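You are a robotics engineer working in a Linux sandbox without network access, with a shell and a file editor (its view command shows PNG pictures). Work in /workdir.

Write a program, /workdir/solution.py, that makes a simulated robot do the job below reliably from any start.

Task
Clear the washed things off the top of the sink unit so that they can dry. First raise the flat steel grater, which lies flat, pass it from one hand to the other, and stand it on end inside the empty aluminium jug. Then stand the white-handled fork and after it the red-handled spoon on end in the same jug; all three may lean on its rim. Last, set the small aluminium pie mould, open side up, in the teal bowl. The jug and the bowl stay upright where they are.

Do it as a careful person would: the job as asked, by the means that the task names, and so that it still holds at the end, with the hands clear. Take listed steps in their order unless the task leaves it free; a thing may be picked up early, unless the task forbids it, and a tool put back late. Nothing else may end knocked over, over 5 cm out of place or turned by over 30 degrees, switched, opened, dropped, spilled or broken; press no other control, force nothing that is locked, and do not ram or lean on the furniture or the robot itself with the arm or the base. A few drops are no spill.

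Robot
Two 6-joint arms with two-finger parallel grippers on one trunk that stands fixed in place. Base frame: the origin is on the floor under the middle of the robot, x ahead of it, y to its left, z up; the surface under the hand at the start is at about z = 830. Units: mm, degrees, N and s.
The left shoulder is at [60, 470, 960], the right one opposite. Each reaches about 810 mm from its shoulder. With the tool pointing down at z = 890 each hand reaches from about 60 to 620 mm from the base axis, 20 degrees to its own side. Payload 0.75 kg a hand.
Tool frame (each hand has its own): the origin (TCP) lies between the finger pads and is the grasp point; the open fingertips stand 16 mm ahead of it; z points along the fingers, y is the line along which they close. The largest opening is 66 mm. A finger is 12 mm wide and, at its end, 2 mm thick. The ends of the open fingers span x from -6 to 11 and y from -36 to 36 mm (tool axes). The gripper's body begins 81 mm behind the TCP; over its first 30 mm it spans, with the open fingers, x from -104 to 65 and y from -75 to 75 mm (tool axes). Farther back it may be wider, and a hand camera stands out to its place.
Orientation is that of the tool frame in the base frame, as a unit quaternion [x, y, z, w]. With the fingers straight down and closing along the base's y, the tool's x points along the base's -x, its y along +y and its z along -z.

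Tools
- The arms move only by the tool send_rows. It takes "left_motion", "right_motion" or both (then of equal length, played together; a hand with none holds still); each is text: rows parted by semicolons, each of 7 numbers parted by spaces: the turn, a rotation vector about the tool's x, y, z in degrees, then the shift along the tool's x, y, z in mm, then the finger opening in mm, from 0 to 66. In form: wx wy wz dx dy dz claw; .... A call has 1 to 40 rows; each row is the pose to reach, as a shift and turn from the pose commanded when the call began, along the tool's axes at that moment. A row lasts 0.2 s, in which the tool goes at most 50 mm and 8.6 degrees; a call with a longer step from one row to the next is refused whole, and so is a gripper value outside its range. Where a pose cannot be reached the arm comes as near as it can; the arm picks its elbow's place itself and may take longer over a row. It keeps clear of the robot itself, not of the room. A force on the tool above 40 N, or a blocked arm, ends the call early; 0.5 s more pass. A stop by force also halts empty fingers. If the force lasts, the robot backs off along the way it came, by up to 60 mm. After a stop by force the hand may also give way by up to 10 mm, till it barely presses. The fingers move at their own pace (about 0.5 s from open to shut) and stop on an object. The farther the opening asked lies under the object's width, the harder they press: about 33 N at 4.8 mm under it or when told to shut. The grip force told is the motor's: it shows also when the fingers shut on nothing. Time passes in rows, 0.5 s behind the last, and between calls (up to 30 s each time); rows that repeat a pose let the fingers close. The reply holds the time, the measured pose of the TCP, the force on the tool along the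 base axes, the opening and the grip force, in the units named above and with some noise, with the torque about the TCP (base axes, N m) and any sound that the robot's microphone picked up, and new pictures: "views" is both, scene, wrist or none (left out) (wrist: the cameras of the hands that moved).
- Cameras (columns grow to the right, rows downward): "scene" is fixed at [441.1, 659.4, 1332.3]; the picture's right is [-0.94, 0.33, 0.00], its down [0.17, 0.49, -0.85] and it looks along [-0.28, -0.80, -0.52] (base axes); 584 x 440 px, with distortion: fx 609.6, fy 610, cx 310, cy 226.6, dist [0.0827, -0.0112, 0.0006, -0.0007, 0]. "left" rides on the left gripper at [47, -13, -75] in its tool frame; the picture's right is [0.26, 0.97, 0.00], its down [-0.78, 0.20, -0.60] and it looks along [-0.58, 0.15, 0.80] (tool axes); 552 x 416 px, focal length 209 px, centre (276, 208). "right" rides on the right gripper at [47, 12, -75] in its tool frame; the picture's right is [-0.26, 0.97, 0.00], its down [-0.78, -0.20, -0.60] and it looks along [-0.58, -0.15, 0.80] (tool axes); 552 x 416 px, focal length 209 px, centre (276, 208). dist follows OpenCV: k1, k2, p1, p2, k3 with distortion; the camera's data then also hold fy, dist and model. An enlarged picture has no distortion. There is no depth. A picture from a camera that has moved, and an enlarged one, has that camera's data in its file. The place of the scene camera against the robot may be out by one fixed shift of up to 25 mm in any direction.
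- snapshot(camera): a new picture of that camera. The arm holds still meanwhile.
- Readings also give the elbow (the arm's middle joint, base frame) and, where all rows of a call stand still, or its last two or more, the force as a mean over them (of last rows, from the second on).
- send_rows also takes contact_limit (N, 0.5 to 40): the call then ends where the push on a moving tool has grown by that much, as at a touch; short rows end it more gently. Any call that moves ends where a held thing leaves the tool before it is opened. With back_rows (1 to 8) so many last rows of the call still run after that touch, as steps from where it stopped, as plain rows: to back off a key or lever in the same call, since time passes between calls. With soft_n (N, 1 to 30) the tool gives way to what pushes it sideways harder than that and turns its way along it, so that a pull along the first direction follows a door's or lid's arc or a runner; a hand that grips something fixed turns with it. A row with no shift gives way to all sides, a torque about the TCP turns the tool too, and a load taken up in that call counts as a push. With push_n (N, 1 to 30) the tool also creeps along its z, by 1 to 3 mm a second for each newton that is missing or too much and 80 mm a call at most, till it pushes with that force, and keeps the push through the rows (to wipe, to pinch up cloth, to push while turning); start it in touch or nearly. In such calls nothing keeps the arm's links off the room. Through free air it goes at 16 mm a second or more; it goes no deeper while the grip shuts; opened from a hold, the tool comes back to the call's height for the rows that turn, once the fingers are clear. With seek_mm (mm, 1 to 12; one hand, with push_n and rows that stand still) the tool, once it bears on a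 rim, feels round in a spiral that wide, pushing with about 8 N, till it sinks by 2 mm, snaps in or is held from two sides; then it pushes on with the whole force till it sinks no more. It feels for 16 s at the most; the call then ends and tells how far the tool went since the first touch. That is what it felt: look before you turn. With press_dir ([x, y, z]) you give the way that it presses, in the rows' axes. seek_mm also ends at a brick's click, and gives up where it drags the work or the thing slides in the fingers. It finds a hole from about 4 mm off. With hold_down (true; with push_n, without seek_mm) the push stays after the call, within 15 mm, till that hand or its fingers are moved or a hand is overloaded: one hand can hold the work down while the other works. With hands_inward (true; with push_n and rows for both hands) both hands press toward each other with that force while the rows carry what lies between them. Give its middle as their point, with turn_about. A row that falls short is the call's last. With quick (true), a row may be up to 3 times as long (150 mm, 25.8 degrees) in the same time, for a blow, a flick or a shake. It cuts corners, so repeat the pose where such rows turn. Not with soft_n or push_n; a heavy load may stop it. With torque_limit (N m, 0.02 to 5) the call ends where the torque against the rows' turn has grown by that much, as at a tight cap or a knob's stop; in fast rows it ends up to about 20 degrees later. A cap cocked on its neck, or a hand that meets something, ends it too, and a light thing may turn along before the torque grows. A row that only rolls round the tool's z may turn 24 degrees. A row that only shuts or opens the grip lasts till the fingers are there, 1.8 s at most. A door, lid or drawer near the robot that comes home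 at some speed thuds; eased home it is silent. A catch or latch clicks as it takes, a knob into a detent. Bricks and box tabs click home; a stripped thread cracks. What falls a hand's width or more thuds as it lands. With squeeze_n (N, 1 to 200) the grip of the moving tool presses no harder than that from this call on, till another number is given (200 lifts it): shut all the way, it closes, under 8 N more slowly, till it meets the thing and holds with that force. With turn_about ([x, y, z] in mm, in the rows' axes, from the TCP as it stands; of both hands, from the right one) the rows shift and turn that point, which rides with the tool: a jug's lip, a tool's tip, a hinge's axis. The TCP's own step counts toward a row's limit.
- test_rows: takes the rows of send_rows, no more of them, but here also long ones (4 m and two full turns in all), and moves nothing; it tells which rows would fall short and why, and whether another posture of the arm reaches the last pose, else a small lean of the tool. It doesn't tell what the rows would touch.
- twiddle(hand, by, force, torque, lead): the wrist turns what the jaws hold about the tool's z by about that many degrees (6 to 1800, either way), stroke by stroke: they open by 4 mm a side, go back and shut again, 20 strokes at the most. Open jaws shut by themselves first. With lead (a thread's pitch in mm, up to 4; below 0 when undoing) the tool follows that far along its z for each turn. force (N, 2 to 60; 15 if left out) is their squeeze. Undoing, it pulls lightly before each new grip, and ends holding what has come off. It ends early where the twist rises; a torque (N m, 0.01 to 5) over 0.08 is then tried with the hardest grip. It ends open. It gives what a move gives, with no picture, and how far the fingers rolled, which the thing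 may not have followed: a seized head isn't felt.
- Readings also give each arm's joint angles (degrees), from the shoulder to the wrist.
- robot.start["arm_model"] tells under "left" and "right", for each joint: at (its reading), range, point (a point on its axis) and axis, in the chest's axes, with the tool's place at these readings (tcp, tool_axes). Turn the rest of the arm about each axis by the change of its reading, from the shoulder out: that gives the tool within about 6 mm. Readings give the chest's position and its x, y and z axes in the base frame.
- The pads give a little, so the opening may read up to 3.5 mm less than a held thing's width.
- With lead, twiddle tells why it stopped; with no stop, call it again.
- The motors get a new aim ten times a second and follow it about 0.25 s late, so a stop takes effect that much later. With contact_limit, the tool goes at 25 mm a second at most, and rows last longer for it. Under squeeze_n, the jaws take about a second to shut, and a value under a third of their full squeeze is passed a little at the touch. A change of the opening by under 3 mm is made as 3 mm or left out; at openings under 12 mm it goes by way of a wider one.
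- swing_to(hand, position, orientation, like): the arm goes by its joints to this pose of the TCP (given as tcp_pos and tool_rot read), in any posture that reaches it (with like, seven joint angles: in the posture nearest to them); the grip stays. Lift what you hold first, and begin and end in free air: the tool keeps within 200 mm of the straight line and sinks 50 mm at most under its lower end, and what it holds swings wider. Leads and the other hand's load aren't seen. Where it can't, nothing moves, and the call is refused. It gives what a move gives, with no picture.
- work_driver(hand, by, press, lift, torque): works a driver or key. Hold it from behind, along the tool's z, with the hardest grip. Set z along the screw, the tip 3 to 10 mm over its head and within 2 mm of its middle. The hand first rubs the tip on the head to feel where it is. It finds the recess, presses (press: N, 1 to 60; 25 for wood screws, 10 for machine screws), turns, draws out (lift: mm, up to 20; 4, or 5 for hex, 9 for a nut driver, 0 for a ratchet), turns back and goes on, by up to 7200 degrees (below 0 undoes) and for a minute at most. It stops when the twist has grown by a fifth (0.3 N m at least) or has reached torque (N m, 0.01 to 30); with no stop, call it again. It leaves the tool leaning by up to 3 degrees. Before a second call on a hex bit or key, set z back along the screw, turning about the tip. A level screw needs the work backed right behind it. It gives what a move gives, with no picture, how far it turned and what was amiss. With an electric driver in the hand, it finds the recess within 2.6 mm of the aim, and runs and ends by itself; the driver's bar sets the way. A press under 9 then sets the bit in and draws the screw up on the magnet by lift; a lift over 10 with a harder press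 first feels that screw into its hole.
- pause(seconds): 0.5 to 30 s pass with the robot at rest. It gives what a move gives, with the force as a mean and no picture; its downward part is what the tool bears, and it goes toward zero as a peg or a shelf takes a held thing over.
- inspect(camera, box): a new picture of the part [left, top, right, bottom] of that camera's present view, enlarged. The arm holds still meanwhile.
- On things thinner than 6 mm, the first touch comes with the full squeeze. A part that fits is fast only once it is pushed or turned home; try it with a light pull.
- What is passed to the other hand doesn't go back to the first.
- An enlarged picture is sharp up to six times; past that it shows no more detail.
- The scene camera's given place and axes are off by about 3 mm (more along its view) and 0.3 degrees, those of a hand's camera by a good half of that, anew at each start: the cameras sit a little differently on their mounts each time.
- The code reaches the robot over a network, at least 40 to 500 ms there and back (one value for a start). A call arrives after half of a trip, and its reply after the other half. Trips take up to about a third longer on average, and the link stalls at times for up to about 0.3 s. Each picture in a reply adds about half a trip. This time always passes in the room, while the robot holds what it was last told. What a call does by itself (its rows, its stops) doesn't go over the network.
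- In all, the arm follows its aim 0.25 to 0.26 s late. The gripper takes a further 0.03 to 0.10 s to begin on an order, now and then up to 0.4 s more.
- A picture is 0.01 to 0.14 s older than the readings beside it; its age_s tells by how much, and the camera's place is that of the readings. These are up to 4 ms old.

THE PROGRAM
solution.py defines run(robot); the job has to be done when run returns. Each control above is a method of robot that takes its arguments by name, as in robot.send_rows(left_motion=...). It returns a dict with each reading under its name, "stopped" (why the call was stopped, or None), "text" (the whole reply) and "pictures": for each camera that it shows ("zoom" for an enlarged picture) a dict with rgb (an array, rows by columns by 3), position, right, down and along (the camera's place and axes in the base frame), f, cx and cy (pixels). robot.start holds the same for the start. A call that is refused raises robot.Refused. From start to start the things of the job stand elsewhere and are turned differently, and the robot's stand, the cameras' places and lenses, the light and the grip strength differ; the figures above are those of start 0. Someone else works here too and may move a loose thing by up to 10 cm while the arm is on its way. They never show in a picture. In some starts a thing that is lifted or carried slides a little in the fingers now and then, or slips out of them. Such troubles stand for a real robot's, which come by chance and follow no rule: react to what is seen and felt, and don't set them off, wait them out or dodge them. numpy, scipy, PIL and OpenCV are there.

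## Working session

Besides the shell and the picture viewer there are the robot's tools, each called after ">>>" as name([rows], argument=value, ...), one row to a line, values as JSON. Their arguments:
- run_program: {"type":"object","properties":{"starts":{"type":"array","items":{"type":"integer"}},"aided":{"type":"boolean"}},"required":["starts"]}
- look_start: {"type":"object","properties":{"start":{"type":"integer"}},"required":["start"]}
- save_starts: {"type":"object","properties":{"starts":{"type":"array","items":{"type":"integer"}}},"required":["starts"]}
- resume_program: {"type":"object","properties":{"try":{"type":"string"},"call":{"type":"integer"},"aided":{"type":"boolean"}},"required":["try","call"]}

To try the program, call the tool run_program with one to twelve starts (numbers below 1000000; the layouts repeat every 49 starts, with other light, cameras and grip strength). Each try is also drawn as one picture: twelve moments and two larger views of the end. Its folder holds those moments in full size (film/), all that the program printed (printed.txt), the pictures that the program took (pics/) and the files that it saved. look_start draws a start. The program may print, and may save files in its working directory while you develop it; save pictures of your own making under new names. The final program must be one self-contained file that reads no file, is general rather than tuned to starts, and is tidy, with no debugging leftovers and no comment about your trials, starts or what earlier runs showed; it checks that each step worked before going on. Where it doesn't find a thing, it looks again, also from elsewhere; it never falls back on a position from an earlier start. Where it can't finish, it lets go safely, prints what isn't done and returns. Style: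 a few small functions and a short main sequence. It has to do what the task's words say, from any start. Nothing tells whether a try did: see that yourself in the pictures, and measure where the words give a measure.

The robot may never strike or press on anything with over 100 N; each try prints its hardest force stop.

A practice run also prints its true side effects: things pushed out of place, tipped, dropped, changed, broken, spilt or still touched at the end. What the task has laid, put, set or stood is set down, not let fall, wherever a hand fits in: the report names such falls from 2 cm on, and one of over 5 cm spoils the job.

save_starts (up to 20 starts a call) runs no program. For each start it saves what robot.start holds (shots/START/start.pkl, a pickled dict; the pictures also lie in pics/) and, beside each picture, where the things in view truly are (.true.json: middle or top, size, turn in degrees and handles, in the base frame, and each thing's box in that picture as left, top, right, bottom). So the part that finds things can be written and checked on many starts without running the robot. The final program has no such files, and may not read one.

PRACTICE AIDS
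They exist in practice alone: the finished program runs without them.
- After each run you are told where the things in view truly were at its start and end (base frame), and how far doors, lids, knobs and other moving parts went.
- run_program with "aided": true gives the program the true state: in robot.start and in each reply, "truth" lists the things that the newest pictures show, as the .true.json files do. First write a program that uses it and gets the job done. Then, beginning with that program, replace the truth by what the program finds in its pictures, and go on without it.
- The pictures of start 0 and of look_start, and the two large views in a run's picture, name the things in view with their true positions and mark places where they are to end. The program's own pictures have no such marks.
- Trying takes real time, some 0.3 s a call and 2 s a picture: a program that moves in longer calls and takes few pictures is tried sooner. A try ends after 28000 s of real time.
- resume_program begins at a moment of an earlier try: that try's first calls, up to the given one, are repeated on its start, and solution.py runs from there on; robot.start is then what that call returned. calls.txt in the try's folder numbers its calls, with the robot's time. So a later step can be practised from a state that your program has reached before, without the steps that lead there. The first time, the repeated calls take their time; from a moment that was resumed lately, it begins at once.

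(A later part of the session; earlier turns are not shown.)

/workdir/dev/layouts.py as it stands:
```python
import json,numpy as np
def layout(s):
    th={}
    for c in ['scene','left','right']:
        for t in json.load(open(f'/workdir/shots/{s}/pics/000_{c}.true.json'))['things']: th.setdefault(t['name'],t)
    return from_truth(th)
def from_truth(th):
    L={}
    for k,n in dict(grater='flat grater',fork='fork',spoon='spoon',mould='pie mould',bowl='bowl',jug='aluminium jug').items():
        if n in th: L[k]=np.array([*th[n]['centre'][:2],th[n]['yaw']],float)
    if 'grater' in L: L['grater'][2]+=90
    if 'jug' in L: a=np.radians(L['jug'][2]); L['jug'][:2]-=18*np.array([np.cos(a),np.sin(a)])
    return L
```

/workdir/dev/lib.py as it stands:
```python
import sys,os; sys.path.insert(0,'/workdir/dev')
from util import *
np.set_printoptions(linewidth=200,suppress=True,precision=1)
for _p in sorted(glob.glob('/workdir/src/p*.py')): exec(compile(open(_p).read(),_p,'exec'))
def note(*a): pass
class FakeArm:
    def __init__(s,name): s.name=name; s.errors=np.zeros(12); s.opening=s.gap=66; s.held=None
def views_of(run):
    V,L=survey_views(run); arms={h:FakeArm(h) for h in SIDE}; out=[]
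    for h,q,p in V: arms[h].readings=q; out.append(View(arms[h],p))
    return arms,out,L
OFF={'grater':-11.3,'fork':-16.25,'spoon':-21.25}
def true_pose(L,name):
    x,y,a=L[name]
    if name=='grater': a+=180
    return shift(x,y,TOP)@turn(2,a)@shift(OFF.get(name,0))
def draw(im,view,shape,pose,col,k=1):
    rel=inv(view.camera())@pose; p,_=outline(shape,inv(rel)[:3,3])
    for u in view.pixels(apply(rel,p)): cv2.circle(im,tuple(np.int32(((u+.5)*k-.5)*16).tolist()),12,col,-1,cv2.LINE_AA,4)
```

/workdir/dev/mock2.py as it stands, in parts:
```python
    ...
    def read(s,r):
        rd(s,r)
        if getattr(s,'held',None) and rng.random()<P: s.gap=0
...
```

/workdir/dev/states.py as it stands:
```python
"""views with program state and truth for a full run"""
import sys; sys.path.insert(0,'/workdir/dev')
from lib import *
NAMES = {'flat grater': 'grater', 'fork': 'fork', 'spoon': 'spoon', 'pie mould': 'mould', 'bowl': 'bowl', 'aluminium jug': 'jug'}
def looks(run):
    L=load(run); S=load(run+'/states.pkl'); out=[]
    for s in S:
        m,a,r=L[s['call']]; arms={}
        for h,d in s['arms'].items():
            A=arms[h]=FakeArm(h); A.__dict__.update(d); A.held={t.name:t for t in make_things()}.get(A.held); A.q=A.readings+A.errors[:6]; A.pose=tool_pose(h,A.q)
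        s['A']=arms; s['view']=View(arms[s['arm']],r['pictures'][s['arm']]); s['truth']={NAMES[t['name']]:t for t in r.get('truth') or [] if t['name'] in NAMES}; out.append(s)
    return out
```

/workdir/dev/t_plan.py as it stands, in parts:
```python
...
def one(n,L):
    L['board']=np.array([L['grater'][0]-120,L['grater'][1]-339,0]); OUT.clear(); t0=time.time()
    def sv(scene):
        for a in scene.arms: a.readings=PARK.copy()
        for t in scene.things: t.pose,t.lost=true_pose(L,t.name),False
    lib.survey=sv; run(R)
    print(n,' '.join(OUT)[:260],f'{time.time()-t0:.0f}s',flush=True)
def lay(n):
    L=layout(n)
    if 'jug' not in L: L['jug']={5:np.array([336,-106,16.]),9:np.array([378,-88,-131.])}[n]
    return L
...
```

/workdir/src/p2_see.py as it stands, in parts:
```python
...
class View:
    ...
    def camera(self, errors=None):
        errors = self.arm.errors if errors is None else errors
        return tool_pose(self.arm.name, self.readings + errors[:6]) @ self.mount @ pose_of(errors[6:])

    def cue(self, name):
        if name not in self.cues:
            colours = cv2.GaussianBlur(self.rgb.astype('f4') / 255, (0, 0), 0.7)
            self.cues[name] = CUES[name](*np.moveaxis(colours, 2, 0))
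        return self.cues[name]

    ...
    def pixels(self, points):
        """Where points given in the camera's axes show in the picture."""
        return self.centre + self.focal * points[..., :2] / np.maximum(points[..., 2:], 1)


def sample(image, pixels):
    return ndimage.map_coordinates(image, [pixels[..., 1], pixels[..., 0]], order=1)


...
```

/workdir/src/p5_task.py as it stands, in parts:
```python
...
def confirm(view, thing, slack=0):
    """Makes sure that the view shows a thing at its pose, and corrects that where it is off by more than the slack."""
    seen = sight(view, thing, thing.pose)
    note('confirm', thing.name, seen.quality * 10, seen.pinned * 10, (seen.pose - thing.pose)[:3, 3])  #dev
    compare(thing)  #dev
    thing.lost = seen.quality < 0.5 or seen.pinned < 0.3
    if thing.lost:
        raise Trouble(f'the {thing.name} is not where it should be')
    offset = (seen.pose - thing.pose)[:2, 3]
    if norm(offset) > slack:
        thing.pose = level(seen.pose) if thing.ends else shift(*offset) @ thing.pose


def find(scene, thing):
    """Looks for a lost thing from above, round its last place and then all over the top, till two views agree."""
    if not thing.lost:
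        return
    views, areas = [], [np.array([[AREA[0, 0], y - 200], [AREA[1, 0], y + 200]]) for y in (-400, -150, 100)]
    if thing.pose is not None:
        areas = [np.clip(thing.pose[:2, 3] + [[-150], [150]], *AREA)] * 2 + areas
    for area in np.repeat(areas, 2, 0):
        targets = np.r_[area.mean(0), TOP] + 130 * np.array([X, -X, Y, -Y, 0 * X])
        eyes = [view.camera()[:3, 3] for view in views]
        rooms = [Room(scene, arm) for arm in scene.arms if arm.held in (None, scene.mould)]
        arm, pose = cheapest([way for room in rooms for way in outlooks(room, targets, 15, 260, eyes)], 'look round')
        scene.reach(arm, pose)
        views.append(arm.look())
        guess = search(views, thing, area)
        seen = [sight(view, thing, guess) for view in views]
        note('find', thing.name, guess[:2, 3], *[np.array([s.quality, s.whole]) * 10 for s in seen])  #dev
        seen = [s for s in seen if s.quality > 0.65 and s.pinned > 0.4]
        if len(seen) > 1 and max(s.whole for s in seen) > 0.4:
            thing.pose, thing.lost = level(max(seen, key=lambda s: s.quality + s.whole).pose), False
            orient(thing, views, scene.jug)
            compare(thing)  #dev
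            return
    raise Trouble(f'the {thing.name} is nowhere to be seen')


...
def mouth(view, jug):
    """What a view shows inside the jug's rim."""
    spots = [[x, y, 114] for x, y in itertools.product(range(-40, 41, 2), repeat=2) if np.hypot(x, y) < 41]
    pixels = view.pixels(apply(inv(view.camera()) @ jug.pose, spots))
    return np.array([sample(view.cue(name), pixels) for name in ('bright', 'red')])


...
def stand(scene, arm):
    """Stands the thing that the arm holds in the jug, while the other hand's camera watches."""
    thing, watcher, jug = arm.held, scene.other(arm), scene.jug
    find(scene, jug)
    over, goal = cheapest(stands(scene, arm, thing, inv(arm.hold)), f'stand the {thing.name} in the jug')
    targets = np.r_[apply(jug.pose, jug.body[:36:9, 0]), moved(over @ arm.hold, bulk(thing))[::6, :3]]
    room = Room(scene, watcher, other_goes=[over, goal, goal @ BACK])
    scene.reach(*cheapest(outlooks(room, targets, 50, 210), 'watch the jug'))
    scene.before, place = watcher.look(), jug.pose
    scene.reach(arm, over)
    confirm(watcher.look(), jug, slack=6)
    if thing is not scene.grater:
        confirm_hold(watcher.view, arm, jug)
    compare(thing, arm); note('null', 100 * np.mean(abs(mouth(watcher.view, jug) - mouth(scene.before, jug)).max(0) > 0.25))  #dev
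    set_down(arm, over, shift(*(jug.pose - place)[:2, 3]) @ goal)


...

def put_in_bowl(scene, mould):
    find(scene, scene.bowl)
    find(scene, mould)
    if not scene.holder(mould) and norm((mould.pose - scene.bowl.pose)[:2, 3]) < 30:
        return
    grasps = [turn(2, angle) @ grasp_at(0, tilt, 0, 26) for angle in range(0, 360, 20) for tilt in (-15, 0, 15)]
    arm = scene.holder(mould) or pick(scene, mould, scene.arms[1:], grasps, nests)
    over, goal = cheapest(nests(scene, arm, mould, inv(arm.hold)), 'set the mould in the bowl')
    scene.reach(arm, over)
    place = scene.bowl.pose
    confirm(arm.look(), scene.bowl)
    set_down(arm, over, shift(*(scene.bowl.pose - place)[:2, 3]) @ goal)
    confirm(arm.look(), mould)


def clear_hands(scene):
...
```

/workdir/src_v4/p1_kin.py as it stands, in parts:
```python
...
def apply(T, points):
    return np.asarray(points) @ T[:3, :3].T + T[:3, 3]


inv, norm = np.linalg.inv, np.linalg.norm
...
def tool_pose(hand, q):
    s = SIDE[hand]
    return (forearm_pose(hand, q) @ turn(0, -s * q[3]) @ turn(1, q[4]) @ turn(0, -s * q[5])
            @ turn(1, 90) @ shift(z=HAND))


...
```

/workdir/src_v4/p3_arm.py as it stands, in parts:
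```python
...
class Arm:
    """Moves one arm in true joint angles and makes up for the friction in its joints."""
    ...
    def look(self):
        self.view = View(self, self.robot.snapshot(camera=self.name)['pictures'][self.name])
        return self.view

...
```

```bash
cd /workdir; grep -n "" runs/014_start3/log.txt | awk -F: '$1>95' | grep -vE "true (jug|grater|fork|spoon)|step" | cut -c1-190 | head -90
```

```text
99:[128 t390] change fork 25.1
102:[129 t396] cheapest take the spoon 2.4
103:[129 t396] pick right [0.0, 160.0, 0.0, -44.0, 0.0, 17.8] [0.0, 0.0, 0.0, 0.0, 0.0, 0.0]
104:[131 t402] confirm spoon 10.0 10.0 [0.9, -0.6, -0.4]
106:[133 t406] confirm spoon 10.0 10.0 [0.9, -0.1, -1.0]
108:[134 t409] touch [-0.6, 0.3, 3.0]
109:[136 t412] gap spoon 11.1
111:[138 t415] cheapest stand the spoon in the jug 2.3
112:[138 t415] cheapest watch the jug 1.4
113:[143 t436] confirm jug 7.4 7.2 [1.8, -1.0, 0.1]
115:[143 t436] hold spoon 0 5.6 [5.6]
117:[143 t436] null 8.9
125:[157 t466] change spoon 27.0
128:[158 t471] cheapest take the mould 0.0
129:[158 t471] pick right [-178.5, 0.0, 23.5, 0.0, 0.0, 26.0] [0.0, 0.0, 0.0, 0.0, 0.0, 0.0]
130:[161 t486] confirm mould 10.0 10.0 [-2.1, 0.4, -0.2]
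131:[161 t486]   true mould age 0 [342.0, -249.0, 842.0] yaw -143.0 tilt 0 z [830.0, 853.0] est-true [5.5, 1.5, 0.0]
132:[163 t489] confirm mould 10.0 9.0 [-0.0, -0.1, 0.6]
133:[163 t489]   true mould age 0 [342.0, -249.0, 842.0] yaw -143.0 tilt 0 z [830.0, 853.0] est-true [3.4, 1.9, 0.0]
134:[166 t496] gap mould 57.8
135:[168 t498]   true mould age 0 [345.0, -250.0, 889.0] yaw -143.0 tilt 0 z [878.0, 901.0] est-true [0.7, 2.0, -0.7]
136:[168 t498] cheapest set the mould in the bowl 0.0
137:[171 t505] confirm bowl 7.8 2.8 [-1.2, 1.2, 0.0]
138:[171 t505]   true bowl age 0 [396.0, -421.0, 855.0] yaw -21.0 tilt 0 z [830.0, 881.0] est-true [4.6, 1.8, 0.0]
139:[171 t505] TROUBLE the bowl is not where it should be
141:[173 t505]   true bowl age 0 [396.0, -421.0, 855.0] yaw -21.0 tilt 0 z [830.0, 881.0] est-true [4.6, 1.8, 0.0]
145:[173 t505]   true mould age 0 [401.0, -430.0, 921.0] yaw -177.0 tilt 23 z [895.0, 946.0] est-true [-1.1, 13.9, -3.8]
146:[173 t505] cheapest look round 8.0
147:[176 t514] find bowl [398.1, -424.2] [8.3, 0.4]
148:[176 t514] cheapest look round 10.7
149:[178 t522] find bowl [398.1, -421.7] [8.3, 0.4] [7.1, 0.0]
150:[178 t522] cheapest look round 13.1
151:[181 t538] find bowl [398.1, -421.7] [8.3, 0.4] [7.1, 0.0] [0.0, 0.0]
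152:[181 t538] cheapest look round 14.5
153:[184 t551] find bowl [398.1, -421.7] [8.3, 0.4] [7.1, 0.0] [0.0, 0.0] [3.2, 0.0]
154:[184 t551] cheapest look round 17.1
155:[186 t556] find bowl [400.0, -420.0] [8.3, 0.4] [7.1, 0.0] [0.0, 0.0] [3.2, 0.0] [6.5, 0.0]
156:[186 t556] cheapest look round 19.0
157:[189 t565] find bowl [400.0, -420.0] [8.3, 0.4] [7.1, 0.0] [0.0, 0.0] [3.2, 0.0] [6.5, 0.0] [2.4, 0.0]
158:[189 t565] cheapest look round 7.4
159:[192 t581] find bowl [327.5, -335.0] [0.6, 0.0] [0.0, 0.0] [0.0, 0.0] [0.0, 0.0] [0.0, 0.0] [0.0, 0.0] [1.7, 0.0]
160:[192 t581] cheapest look round 7.3
161:[195 t588] find bowl [327.5, -335.0] [0.6, 0.0] [0.0, 0.0] [0.0, 0.0] [0.0, 0.0] [0.0, 0.0] [0.0, 0.0] [1.7, 0.0] [2.0, 0.0]
162:[195 t588] cheapest look round 2.5
163:[197 t593] find bowl [542.5, -22.5] [0.0, 0.0] [0.0, 0.0] [0.0, 0.0] [0.0, 0.0] [0.0, 0.0] [0.0, 0.0] [0.0, 0.0] [0.0, 0.0] [0.0, 0.0]
164:[197 t593] cheapest look round 3.2
165:[199 t600] find bowl [580.0, 107.5] [0.0, 0.0] [0.0, 0.0] [0.0, 0.0] [0.0, 0.0] [0.0, 0.0] [0.0, 0.0] [0.0, 0.0] [0.0, 0.0] [0.0, 0.0] [0.0, 0.0]
166:[199 t600] TROUBLE the bowl is nowhere to be seen
168:[201 t600]   true bowl age 0 [396.0, -421.0, 855.0] yaw -21.0 tilt 0 z [830.0, 881.0] est-true [4.6, 1.8, 0.0]
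172:[201 t600]   true mould age 0 [259.0, -465.0, 1096.0] yaw 179.0 tilt 21 z [1073.0, 1119.0] est-true [5.1, 15.3, -3.6]
173:[201 t600] cheapest look round 8.9
174:[204 t609] find bowl [398.1, -424.2] [7.6, 0.4]
175:[204 t609] cheapest look round 10.7
176:[206 t617] find bowl [398.1, -421.7] [7.9, 0.4] [6.7, 0.0]
177:[206 t617] cheapest look round 13.1
178:[209 t633] find bowl [400.6, -421.7] [7.9, 0.4] [6.7, 0.0] [0.0, 0.0]
179:[209 t633] cheapest look round 14.5
180:[212 t645] find bowl [400.6, -421.7] [7.9, 0.4] [6.7, 0.0] [0.0, 0.0] [0.0, 0.0]
181:[212 t645] cheapest look round 17.0
182:[214 t650] find bowl [400.0, -422.5] [7.6, 0.4] [6.7, 0.0] [0.0, 0.0] [0.0, 0.0] [6.4, 0.0]
183:[214 t650] cheapest look round 20.1
184:[216 t655] find bowl [400.0, -420.0] [7.6, 0.4] [6.7, 0.0] [0.0, 0.0] [0.0, 0.0] [5.9, 0.2] [3.3, 0.0]
185:[216 t655] cheapest look round 6.3
186:[219 t667] find bowl [325.0, -335.0] [0.6, 0.0] [0.0, 0.0] [0.0, 0.0] [0.0, 0.0] [0.0, 0.0] [0.0, 0.0] [2.2, 0.0]
187:[219 t667] cheapest look round 7.3
188:[222 t675] find bowl [380.0, -310.0] [0.0, 0.0] [0.0, 0.0] [0.0, 0.0] [0.0, 0.0] [0.0, 0.0] [0.0, 0.0] [2.2, 0.0] [3.8, 0.0]
189:[222 t675] cheapest look round 2.5
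190:[224 t680] find bowl [582.5, 57.5] [0.0, 0.0] [0.0, 0.0] [0.0, 0.0] [0.0, 0.0] [0.0, 0.0] [0.0, 0.0] [0.0, 0.0] [0.0, 0.0] [0.0, 0.0]
191:[224 t680] cheapest look round 3.8
192:[226 t686] find bowl [550.0, 100.0] [0.0, 0.0] [0.0, 0.0] [0.0, 0.0] [0.0, 0.0] [0.0, 0.0] [0.0, 0.0] [0.0, 0.0] [0.0, 0.0] [0.0, 0.0] [0.0, 0.0]
193:[226 t686] TROUBLE the bowl is nowhere to be seen
195:[228 t686]   true bowl age 0 [396.0, -421.0, 855.0] yaw -21.0 tilt 0 z [830.0, 881.0] est-true [4.6, 1.8, 0.0]
199:[228 t686]   true mould age 0 [259.0, -314.0, 1100.0] yaw 168.0 tilt 35 z [1070.0, 1130.0] est-true [11.4, 9.6, -21.0]
200:[228 t686] cheapest look round 8.0
201:[230 t692] find bowl [398.1, -424.2] [8.0, 0.9]
202:[230 t692] cheapest look round 10.6
203:[232 t699] find bowl [398.1, -421.7] [8.0, 0.9] [6.2, 0.0]
204:[232 t699] cheapest look round 13.3
205:[233 t706] STOPPED stopped in row 27 (right hand): the held thing left the tool; the commanded pose is now the measured one
206:[233 t706] TROUBLE the mould slipped out of the right hand
208:[235 t706]   true bowl age 0 [396.0, -421.0, 855.0] yaw -21.0 tilt 0 z [830.0, 881.0] est-true [4.6, 1.8, 0.0]
212:[235 t706]   true mould age 0 [175.0, -433.0, 12.0] yaw -50.0 tilt 180 z [0.0, 23.0] est-true [173.3, 44.2, 830.0]
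213:[236 t709] cheapest look round 8.3
214:[239 t716] find bowl [398.1, -421.7] [10.0, 8.1]
215:[239 t716] cheapest look round 2.4
216:[242 t723] find bowl [398.1, -421.7] [10.0, 8.1] [10.0, 7.5]
217:[242 t723]   true bowl age 0 [396.0, -421.0, 855.0] yaw -21.0 tilt 0 z [830.0, 881.0] est-true [4.0, 0.2, 0.0]
218:[242 t723] cheapest look round 1.9
219:[244 t731] find mould [362.5, -391.3] [3.6, 2.1]
220:[244 t731] cheapest look round 3.0
```

```bash
cd /workdir; for r in runs/013_* runs/014_*; do echo -n "${r#runs/} "; grep -E "confirm (bowl|jug)" $r/log.txt | sed -E 's/\[([0-9]+) t[0-9]+\] confirm /\1 /' | tr '\n' '|' | cut -c1-200; echo; done; python3 dev/show.py 014_start3:171:bowl 014_start3:176:bowl 014_start3:178:bowl
```

```text
013_start10 55 jug 9.7 9.5 [-1.5, -1.9, 0.2]|86 jug 8.7 8.0 [-4.1, 0.6, 0.1]|117 jug 7.1 4.5 [-4.6, 1.2, 0.1]|142 bowl 7.2 3.1 [-0.6, 1.1, 0.3]|

013_start12 55 jug 8.5 8.3 [-0.8, -0.7, 0.1]|85 jug 9.2 8.4 [-1.1, -0.4, 0.2]|120 jug 8.3 7.6 [-1.5, 3.7, 2.0]|147 bowl 7.8 4.2 [0.6, -1.8, -2.9]|

013_start13 57 jug 9.4 9.1 [-3.8, -1.1, 0.2]|88 jug 8.8 6.2 [1.2, -1.6, 0.2]|118 jug 7.3 7.4 [1.5, 0.1, 0.1]|144 bowl 8.9 5.4 [-0.4, 2.2, -0.2]|

013_start14 54 jug 8.4 7.2 [-2.3, -0.6, 0.2]|84 jug 9.4 9.1 [-0.8, -0.4, 0.1]|134 jug 7.0 7.2 [-1.9, 5.2, 0.0]|160 bowl 7.8 3.8 [-0.9, -0.2, -0.7]|

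013_start16 56 jug 9.4 8.6 [-1.0, 1.3, 1.1]|85 jug 8.3 7.6 [0.4, 0.8, 0.1]|115 jug 8.4 7.5 [-1.4, 4.3, 3.1]|142 bowl 8.3 4.7 [-0.4, -0.4, 0.3]|

013_start6 57 jug 9.6 9.9 [-1.8, -0.1, 0.2]|89 jug 8.7 8.2 [1.5, 2.0, 0.1]|135 jug 8.3 7.8 [-2.1, 1.2, 0.1]|144 jug 7.8 7.4 [-2.2, -0.0, 0.1]|156 jug 8.2 8.3 [-2.5, 0.1, 0.2]|183 bowl 6.7 4.0 [-0.1, 0.6, 0.5]|

013_start7 58 jug 9.3 7.8 [-1.1, 0.5, 0.1]|88 jug 8.8 8.6 [-0.4, -0.4, 0.1]|117 jug 7.8 6.9 [0.1, -0.5, 0.1]|143 bowl 7.2 5.2 [-0.6, 1.5, -0.1]|

013_start9 55 jug 9.4 9.2 [-3.6, -1.3, 0.2]|87 jug 8.1 7.7 [-2.7, -0.4, 0.0]|118 jug 8.5 8.4 [-0.7, 1.6, 0.0]|144 bowl 7.8 3.3 [0.6, 1.3, -1.3]|

014_start0 53 jug 9.2 8.9 [-5.7, -2.4, 0.2]|84 jug 8.8 9.1 [7.2, 1.1, 0.2]|115 jug 8.5 8.4 [-1.1, 1.5, 0.1]|142 bowl 8.3 5.1 [-0.3, 0.6, 0.3]|

014_start1 55 jug 9.5 8.1 [-3.6, -4.0, 0.1]|85 jug 8.4 8.1 [-1.0, 1.3, 0.1]|115 jug 7.9 8.3 [-2.1, -1.4, 0.0]|144 bowl 6.7 5.1 [-0.9, 0.6, 1.8]|

014_start11 57 jug 9.3 9.4 [-3.3, -0.5, 0.2]|106 jug 7.5 8.8 [-0.5, 0.7, 0.5]|135 bowl 9.5 8.4 [-0.1, -0.6, -1.4]|

014_start17 56 jug 9.2 8.1 [-0.9, 0.7, 0.2]|87 jug 8.6 8.8 [-0.1, 0.9, 0.1]|133 bowl 9.1 6.0 [0.9, 1.0, -1.6]|

014_start20 58 jug 9.7 8.3 [-2.2, -0.9, 0.6]|89 jug 8.8 8.9 [0.2, -2.3, 0.2]|119 jug 8.3 5.4 [2.5, 1.0, 0.2]|158 bowl 7.4 8.4 [1.1, -0.4, -1.8]|

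014_start3 74 jug 8.6 8.4 [-0.5, -1.9, 0.1]|115 jug 8.6 8.8 [1.0, 0.2, 0.1]|143 jug 7.4 7.2 [1.8, -1.0, 0.1]|171 bowl 7.8 2.8 [-1.2, 1.2, 0.0]|

014_start30 54 jug 9.4 8.4 [-1.4, -0.7, 0.2]|84 jug 8.3 7.0 [-3.0, -1.1, 0.1]|114 jug 8.2 7.9 [-5.4, -2.1, 0.0]|140 bowl 7.8 3.3 [-1.2, 1.7, 0.3]|

014_start34 55 jug 9.4 9.6 [-1.8, 1.1, 0.2]|87 jug 8.7 8.4 [0.7, 0.7, 0.1]|147 jug 8.3 7.7 [-1.7, 1.8, 1.7]|172 bowl 10.0 8.4 [-1.1, 1.3, -1.2]|

014_start4 55 jug 9.4 9.5 [-3.7, -3.3, 0.3]|100 jug 8.7 9.1 [0.4, 0.3, 0.2]|131 jug 7.2 6.5 [-1.0, 2.8, 3.5]|159 bowl 6.7 4.2 [-1.7, -0.9, -1.8]|

014_start5 57 jug 9.0 9.4 [-2.2, -0.1, 0.2]|88 jug 8.5 7.7 [1.3, 0.0, 0.2]|132 jug 7.9 7.4 [2.0, -2.9, 0.0]|158 bowl 7.3 6.5 [-0.8, 2.2, -0.1]|

014_start6 56 jug 9.6 9.5 [-2.5, -0.9, 0.3]|87 jug 8.8 9.1 [1.2, -0.1, 0.2]|118 jug 8.6 9.1 [-0.8, 1.2, 0.1]|145 bowl 7.2 4.0 [-0.6, 0.7, 0.2]|

014_start8 54 jug 9.6 9.5 [-2.7, 0.9, 0.2]|86 jug 8.2 8.1 [2.3, -0.8, 0.2]|117 jug 8.4 8.5 [2.0, 0.4, 0.2]|144 bowl 6.7 4.4 [-1.3, 2.3, 1.2]|
```

View /workdir/v/m.png

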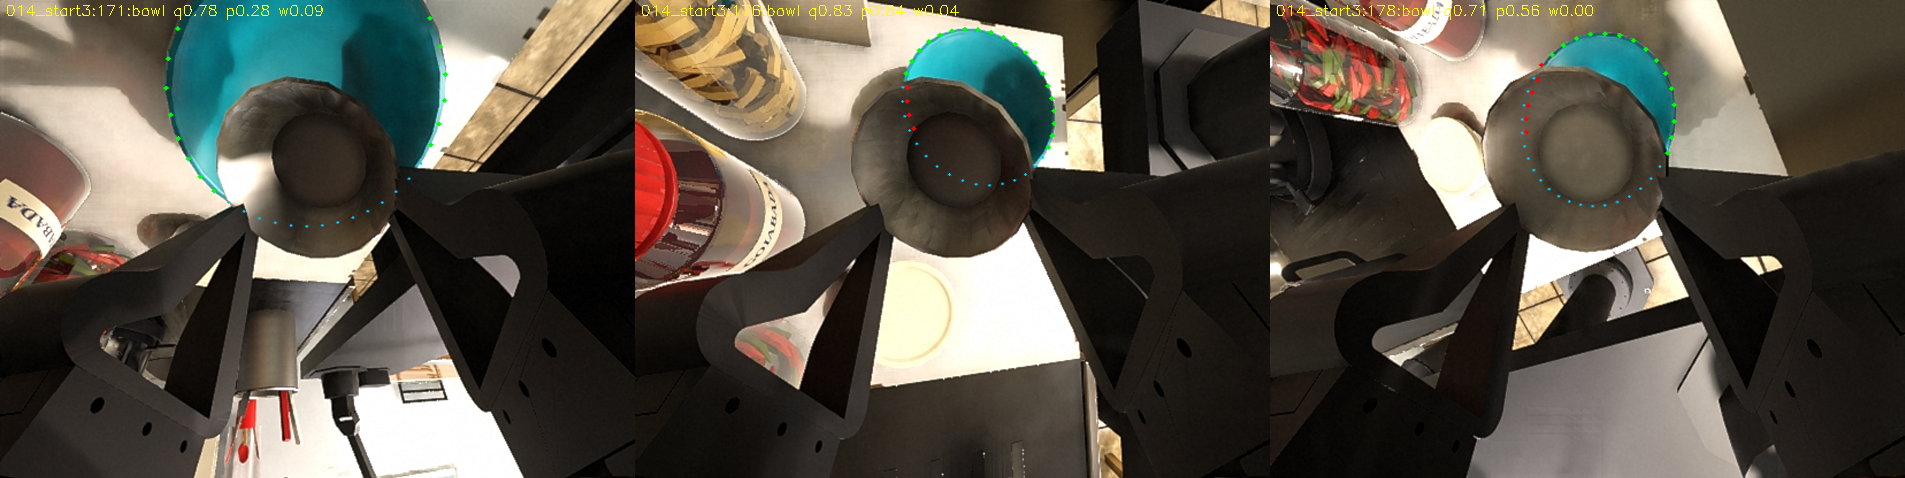

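```bash
cd /workdir; python3 - <<'EOF'
p='src/p5_task.py'; s=open(p).read()
s=s.replace("seen.pinned < 0.3\n","seen.pinned < (0.3 if thing.ends else 0.15)\n")
s=s.replace("for arm in scene.arms if arm.held in (None, scene.mould)]","for arm in scene.arms if not arm.held]")
s=s.replace("    scene.before, place = watcher.look(), jug.pose\n","    before, place = watcher.look(), jug.pose\n")
s=s.replace("mouth(scene.before, jug)).max(0) > 0.25))  #dev\n","mouth(before, jug)).max(0) > 0.25))  #dev\n    scene.before = before\n")
s=s.replace("def put_in_bowl(scene, mould):\n","def put_in_bowl(scene, mould):\n    if scene.bowl.lost:\n        clear_hands(scene)      # the mould would hide it from the camera\n")
open(p,'w').write(s)
EOF
cat > /tmp/t7.py <<'EOF'
import sys; sys.path.insert(0,'/workdir/dev')
import t_plan
from t_plan import *
ST={}
f0=Arm.follow
def f(s,path,opening=None):
    if s.held:
        for q in path:
            p=apply(tool_pose(s.name,q)@s.hold,[sum(s.held.ends or (0,0))/2,0,0]); ST.setdefault(s.held.name+s.name[0],[]).append(p)
    f0(s,path,opening)
Arm.follow=f
import io,contextlib
for n in map(int,sys.argv[1:]):
    ST.clear(); L=lay(n)
    with contextlib.redirect_stdout(io.StringIO()): one(n,L)
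    print(n,' | '.join('%s n%d x%.0f y%.0f..%.0f z%.0f'%(k,len(v),np.min(v,0)[0]-L['board'][0]+88,np.min(v,0)[1],np.max(v,0)[1],np.max(v,0)[2]-830) for k,v in ST.items()),flush=True)
EOF
export OMP_NUM_THREADS=1; (timeout 560 python3 /tmp/t7.py 0 2 4 6 8 10 12 14 16 18 > /tmp/pa.txt 2>&1 &) ; timeout 560 python3 /tmp/t7.py 20 22 24 26 28 30 32 34 36 38 > /tmp/pb.txt 2>&1; sleep 10; cat /tmp/pa.txt /tmp/pb.txt
```

```text
0 graterl n49 x93 y69..84 z181 | graterr n80 x-43 y-30..117 z259 | forkl n99 x121 y-25..183 z384 | spoonr n116 x108 y-246..-49 z297 | mouldr n62 x62 y-468..-284 z79
2 graterl n51 x102 y71..93 z180 | graterr n62 x92 y-38..69 z306 | forkl n124 x26 y-51..170 z326 | spoonr n126 x89 y-170..-58 z324 | mouldr n70 x86 y-475..-278 z83
4 graterl n49 x84 y-11..80 z211 | graterr n63 x96 y-82..69 z230 | forkl n100 x60 y-66..160 z324 | spoonr n129 x55 y-197..-91 z275 | mouldr n61 x59 y-397..-251 z90
6 graterl n49 x95 y70..86 z181 | graterr n69 x110 y-25..72 z296 | forkl n120 x126 y-11..157 z260 | spoonr n110 x119 y-189..-33 z420 | mouldr n66 x59 y-434..-254 z90
8 graterl n51 x102 y71..93 z180 | graterr n74 x-61 y-39..117 z245 | forkl n100 x81 y-24..181 z274 | spoonr n110 x33 y-381..-48 z247 | mouldr n67 x79 y-483..-285 z87
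10 graterl n49 x95 y70..86 z181 | graterr n69 x110 y-27..72 z296 | forkl n99 x134 y-12..159 z384 | spoonr n125 x128 y-166..-36 z270 | mouldr n126 x63 y-425..-284 z90
12 graterl n49 x84 y0..80 z202 | graterr n73 x29 y-62..112 z295 | forkl n106 x74 y-47..170 z278 | spoonr n122 x86 y-183..-71 z300 | mouldr n68 x83 y-472..-246 z89
14 graterl n54 x105 y-9..80 z220 | graterr n137 x67 y-98..27 z256 | forkl n121 x69 y-74..148 z305 | spoonr n122 x90 y-201..-98 z412 | mouldr n72 x72 y-395..-279 z90
16 graterl n53 x88 y11..30 z181 | graterr n136 x74 y-132..24 z253 | forkl n104 x80 y-112..77 z298 | spoonr n134 x126 y-239..-136 z407 | mouldr n88 x60 y-512..-290 z86
18 graterl n54 x108 y21..151 z190 | graterr n140 x108 y-155..21 z340 | forkl n127 x109 y-59..137 z234 | spoonr n115 x49 y-228..-77 z324 | mouldr n101 x74 y-442..-307 z89
20 graterl n55 x98 y-10..80 z220 | graterr n137 x85 y-90..25 z260 | forkl n118 x118 y-70..189 z301 | spoonr n101 x86 y-249..-92 z234 | mouldr n68 x88 y-413..-276 z90
22 graterl n64 x63 y57..183 z237 | graterr n140 x108 y-105..71 z360 | forkl n109 x129 y-4..180 z433 | spoonr n126 x126 y-170..-28 z330 | mouldr n92 x68 y-467..-241 z74
24 graterl n53 x88 y11..30 z181 | graterr n143 x-121 y-117..58 z342 | forkl n105 x64 y-113..140 z284 | spoonr n124 x80 y-220..-131 z293 | mouldr n75 x77 y-499..-367 z89
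26 graterl n49 x84 y0..80 z202 | graterr n69 x110 y-67..72 z295 | forkl n148 x81 y-73..158 z324 | spoonr n108 x87 y-174..-76 z252 | mouldr n77 x117 y-449..-235 z90
28 graterl n49 x92 y69..84 z180 | graterr n69 x110 y-26..72 z296 | forkl n97 x108 y-11..171 z384 | spoonr n110 x103 y-191..-35 z420 | mouldr n68 x79 y-473..-238 z86
30 graterl n48 x99 y66..80 z180 | graterr n63 x74 y-23..71 z264 | forkl n119 x148 y-19..182 z284 | spoonr n105 x150 y-174..-36 z378 | mouldr n75 x74 y-457..-268 z90
32 graterl n48 x99 y66..80 z180 | graterr n64 x75 y-33..71 z264 | forkl n98 x160 y-30..202 z324 | spoonr n106 x9 y-170..-29 z301 | mouldr n82 x70 y-466..-322 z87
34 graterl n51 x102 y71..93 z180 | graterr n74 x-63 y-38..117 z245 | forkl n100 x77 y-23..177 z324 | spoonr n124 x72 y-272..-47 z299 | mouldr n75 x71 y-426..-250 z75
36 graterl n52 x108 y71..100 z181 | graterr n80 x-53 y-53..110 z256 | forkl n119 x86 y-37..161 z255 | spoonr n108 x81 y-206..-62 z410 | mouldr n59 x82 y-403..-271 z83
38 graterl n51 x102 y71..93 z180 | graterr n71 x31 y-33..83 z352 | forkl n120 x85 y-26..183 z260 | spoonr n136 x85 y-170..-48 z348 | mouldr n61 x73 y-423..-282 z90
```

```bash
cd /workdir; for r in runs/01[234]_*; do if grep -q "left the tool" $r/log.txt; then echo "== $r"; grep -E "gap (grater|fork|spoon|mould)|left the tool" $r/log.txt | grep -B1 "left the tool" | cut -c1-90; fi; done; grep -E "TROUBLE|find |confirm (spoon|fork|mould|grater)" runs/014_start34/log.txt runs/014_start5/log.txt runs/014_start20/log.txt | sed 's/runs.014_//; s/.log.txt//' | cut -c1-150
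```

```text
== runs/012_start3
[74 t238] gap fork 11.1
[77 t245] STOPPED stopped in row 13 (left hand): the held thing left the tool; the command
[77 t245] TROUBLE left arm: stopped in row 13 (left hand): the held thing left the tool; t
== runs/012_start4
[98 t283] gap spoon 10.8
[99 t286] STOPPED stopped in row 10 (right hand): the held thing left the tool; the comman
[99 t286] TROUBLE right arm: stopped in row 10 (right hand): the held thing left the tool;
== runs/013_start6
[109 t390] gap spoon 10.8
[110 t394] STOPPED stopped in row 9 (right hand): the held thing left the tool; the comman
== runs/014_start11
[80 t269] gap fork 10.8
[85 t282] STOPPED stopped in row 16 (left hand): the held thing left the tool; the command
== runs/014_start17
[109 t330] gap spoon 10.9
[114 t345] STOPPED stopped in row 5 (right hand): the held thing left the tool; the comman
== runs/014_start3
[35 t139] gap grater 47.0
[36 t141] STOPPED stopped in row 7 (left hand): the held thing left the tool; the commande
--
[166 t496] gap mould 57.8
[233 t706] STOPPED stopped in row 27 (right hand): the held thing left the tool; the comma
start34:[30 t139] confirm grater 10.0 10.0 [0.4, -1.4, -0.2]
start34:[32 t143] confirm grater 8.6 9.0 [-1.7, 0.1, 1.8]
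start34:[75 t270] confirm fork 10.0 10.0 [-2.3, -2.1, 1.1]
start34:[77 t274] confirm fork 10.0 10.0 [-0.4, -0.2, -0.3]
start34:[105 t353] confirm spoon 10.0 8.8 [12.7, -13.6, -25.8]
start34:[107 t358] confirm spoon 0.0 0.0 [0.0, 0.0, 0.0]
start34:[107 t358] TROUBLE the spoon is not where it should be
start34:[114 t378] find spoon [389.5, -168.7] [10.0, 10.0]
start34:[116 t386] find spoon [389.5, -168.7] [10.0, 10.0] [10.0, 10.0]
start34:[120 t406] confirm spoon 10.0 8.8 [12.3, -11.3, -23.4]
start34:[122 t410] confirm spoon 0.0 0.0 [0.0, 0.0, 0.0]
start34:[122 t410] TROUBLE the spoon is not where it should be
start34:[129 t431] find spoon [388.4, -169.9] [10.0, 10.0]
start34:[131 t440] find spoon [390.9, -169.9] [10.0, 10.0] [10.0, 10.0]
start34:[135 t456] confirm spoon 10.0 8.8 [11.2, -9.8, -21.5]
start34:[137 t460] confirm spoon 10.0 6.9 [0.8, 0.5, -19.7]
start34:[162 t540] confirm mould 10.0 10.0 [0.2, 2.0, 0.2]
start34:[164 t544] confirm mould 10.0 10.0 [-0.3, -0.4, 0.1]
start34:[184 t586] confirm mould 10.0 10.0 [-6.5, 2.6, 0.0]
start5:[30 t133] confirm grater 8.5 10.0 [-1.1, 0.9, -0.6]
start5:[32 t136] confirm grater 9.3 9.0 [-0.8, 0.8, -1.3]
start5:[75 t265] confirm fork 10.0 10.0 [2.4, -0.1, -1.1]
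start5:[77 t269] confirm fork 10.0 10.0 [1.2, 0.6, -1.7]
start5:[106 t358] confirm spoon 10.0 10.0 [-3.5, -0.2, -4.2]
start5:[108 t362] confirm spoon 0.0 0.0 [0.0, 0.0, 0.0]
start5:[108 t362] TROUBLE the spoon is not where it should be
start5:[114 t384] find spoon [389.9, -240.2] [10.0, 7.5]
start5:[116 t392] find spoon [389.9, -240.2] [10.0, 7.5] [10.0, 10.0]
start5:[120 t403] confirm spoon 9.3 6.9 [-5.6, -4.1, -1.5]
start5:[122 t407] confirm spoon 10.0 7.5 [13.3, -3.8, -16.8]
start5:[148 t481] confirm mould 9.7 10.0 [-0.0, 2.9, 0.2]
start5:[150 t485] confirm mould 8.3 8.6 [-1.3, 0.2, 2.5]
start5:[170 t530] confirm mould 4.2 4.6 [6.9, -0.8, -0.7]
start5:[170 t530] TROUBLE the mould is not where it should be
start5:[174 t536] find mould [372.1, -522.5] [10.0, 10.0]
start5:[176 t545] find mould [372.1, -522.5] [10.0, 10.0] [9.7, 6.7]
start20:[31 t145] confirm grater 9.8 10.0 [0.2, -1.2, 1.7]
start20:[33 t149] confirm grater 7.8 8.0 [2.2, -0.2, 1.8]
start20:[76 t289] confirm fork 10.0 10.0 [-1.1, -1.1, 0.2]
start20:[78 t294] confirm fork 10.0 10.0 [2.2, -0.6, -2.2]
start20:[106 t379] confirm spoon 10.0 10.0 [7.8, 1.9, -9.9]
start20:[108 t383] confirm spoon 10.0 10.0 [-0.6, -0.7, -7.4]
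start20:[135 t468] confirm mould 10.0 10.0 [-0.9, 2.4, -0.7]
start20:[137 t472] confirm mould 1.2 1.8 [1.0, -11.2, -0.0]
start20:[137 t472] TROUBLE the mould is not where it should be
start20:[141 t480] find mould [270.0, -197.6] [10.0, 4.4]
start20:[143 t489] find mould [272.5, -197.6] [9.6, 4.4] [9.7, 9.2]
start20:[147 t509] confirm mould 10.0 10.0 [0.3, -0.3, 0.2]
start20:[149 t513] confirm mould 9.7 9.6 [0.8, -0.5, 0.9]
start20:[170 t571] confirm mould 6.7 6.2 [2.1, -5.7, -14.1]
```

```bash
cd /workdir; python3 dev/show.py 014_start34:105:spoon 014_start34:137:spoon 014_start5:122:spoon 014_start20:106:spoon 014_start5:170:mould 014_start20:170:mould; grep -A1 -E "^\[(105|107|135|137) .*confirm|touch|gap spoon" runs/014_start34/log.txt | tail -22 | cut -c1-150; grep -A1 -E "^\[(120|122) .*confirm|gap spoon" runs/014_start5/log.txt | cut -c1-150
```

```text
[33 t146] touch [-0.7, -0.9, 2.8]
[35 t150] gap grater 46.9
--
[78 t277] touch [-0.3, -1.1, 4.1]
[80 t281] gap fork 10.9
--
[105 t353] confirm spoon 10.0 8.8 [12.7, -13.6, -25.8]
[105 t353]   true spoon age 0 [370.0, -165.0, 834.0] yaw 171.0 tilt 0 z [830.0, 837.0] est-true [-1.4, -1.7, 0.0]
[107 t358] confirm spoon 0.0 0.0 [0.0, 0.0, 0.0]
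[107 t358]   true spoon age 0 [370.0, -165.0, 834.0] yaw 171.0 tilt 0 z [830.0, 837.0] est-true [11.3, -15.3, 0.0]
--
[135 t456] confirm spoon 10.0 8.8 [11.2, -9.8, -21.5]
[135 t456]   true spoon age 0 [370.0, -165.0, 834.0] yaw 171.0 tilt 0 z [830.0, 837.0] est-true [-2.0, -2.9, 0.0]
[137 t460] confirm spoon 10.0 6.9 [0.8, 0.5, -19.7]
[137 t460]   true spoon age 0 [370.0, -165.0, 834.0] yaw 171.0 tilt 0 z [830.0, 837.0] est-true [9.1, -12.6, 0.0]
[138 t464] touch [0.3, 2.9, 3.9]
[140 t468] gap spoon 10.9
[142 t471]   true spoon age 0 [368.0, -175.0, 873.0] yaw 170.0 tilt 16 z [862.0, 885.0] est-true [11.0, -3.2, 2.3]
[120 t403] confirm spoon 9.3 6.9 [-5.6, -4.1, -1.5]
[120 t403]   true spoon age 0 [367.0, -238.0, 834.0] yaw -175.0 tilt 0 z [830.0, 837.0] est-true [7.6, -3.7, 0.0]
[122 t407] confirm spoon 10.0 7.5 [13.3, -3.8, -16.8]
[122 t407]   true spoon age 0 [367.0, -238.0, 834.0] yaw -175.0 tilt 0 z [830.0, 837.0] est-true [1.9, -7.6, 0.0]
--
[125 t414] gap spoon 11.0
[127 t417]   true spoon age 0 [366.0, -245.0, 880.0] yaw -177.0 tilt 19 z [866.0, 893.0] est-true [15.1, -4.8, -0.6]
```

View /workdir/v/m.png

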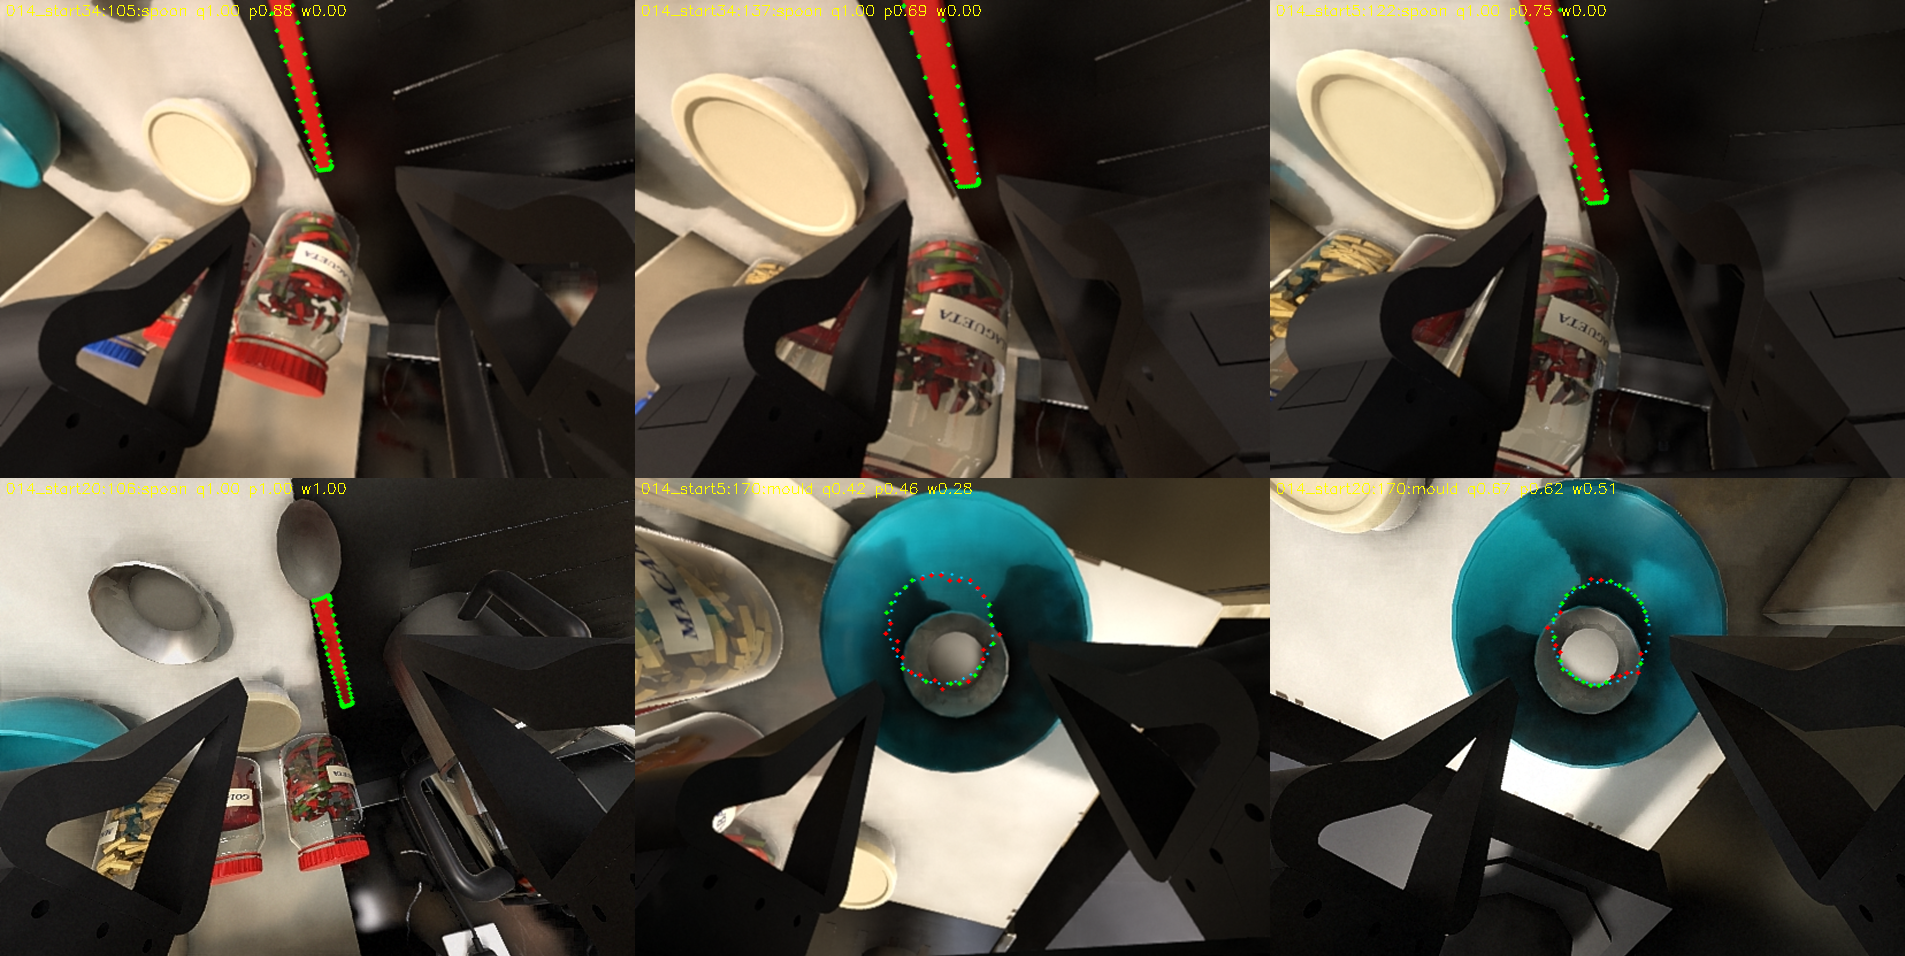

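```bash
cd /workdir; cat > /tmp/t8.py <<'EOF'
import sys; sys.path.insert(0,'/workdir/dev')
from states import *
from scipy.ndimage import gaussian_filter1d
R={'fork':[], 'spoon':[]}
for run in sorted(glob.glob('runs/01[34]_*')):
    for s in looks(run)[10:]:
        v=s['view']; C=v.camera()
        for n in R:
            t=s['truth'].get(n)
            if not t or t['tilt']>2 or t['centre'][2]>836: continue
            P=true_pose({n:(*t['centre'][:2],t['yaw'])},n); W=[]
            for x in (-45,-30,-15,0,15,30,45):
                p=apply(P,[x,0,3.5]); ray=C[:3,3]-p; d=norm(ray)
                if d>190: continue
                r=P[:3,:3].T@ray; th=np.arctan2(r[1],r[2]); u=P[:3,:3]@[0,np.cos(th),-np.sin(th)]
                k=np.arange(-18,18,.1); px=v.pixels(apply(inv(C),p+k[:,None]*u))
                if sample(v.free,px).min()<.9: continue
                c=sample(v.cue('red' if n=='spoon' else 'white'),px); g=np.gradient(gaussian_filter1d(c,3)); a,b=g.argmax(),g.argmin()
                if b>a and min(g[a],-g[b])>.008: W.append((abs(np.degrees(th)),k[b]-k[a],x))
            R[n]+=W
for n,W in R.items():
    W=np.array(W); print(n,len(W))
    for lo in range(0,70,8):
        w=W[(W[:,0]>=lo)&(W[:,0]<lo+8)]
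        if len(w)>3: print('  th',lo+4,len(w),np.percentile(w[:,1],[25,50,75]))
    print('  by x',[(x,round(np.median(W[(W[:,2]==x)&(W[:,0]<15),1]),1)) for x in (-45,-30,-15,0,15,30,45)])
EOF
python3 /tmp/t8.py
```

```text
fork 161
  th 4 85 [12.4 12.6 12.7]
  th 12 31 [12.5 12.7 13. ]
  th 28 6 [ 9.9 10.  10.1]
  th 36 12 [ 9.   9.5 12.7]
  th 44 13 [ 8.2 11.2 11.8]
  th 52 11 [ 7.  10.6 11.2]
  by x [(-45, np.float64(12.6)), (-30, np.float64(12.5)), (-15, np.float64(12.6)), (0, np.float64(12.7)), (15, np.float64(12.7)), (30, np.float64(12.5)), (45, np.float64(12.7))]
spoon 144
  th 4 68 [11.8 12.2 12.4]
  th 12 49 [11.4 11.6 12.3]
  th 20 27 [11.2 11.5 11.7]
  by x [(-45, np.float64(12.3)), (-30, np.float64(12.2)), (-15, np.float64(12.2)), (0, np.float64(12.1)), (15, np.float64(11.9)), (30, np.float64(11.8)), (45, np.float64(11.7))]
```

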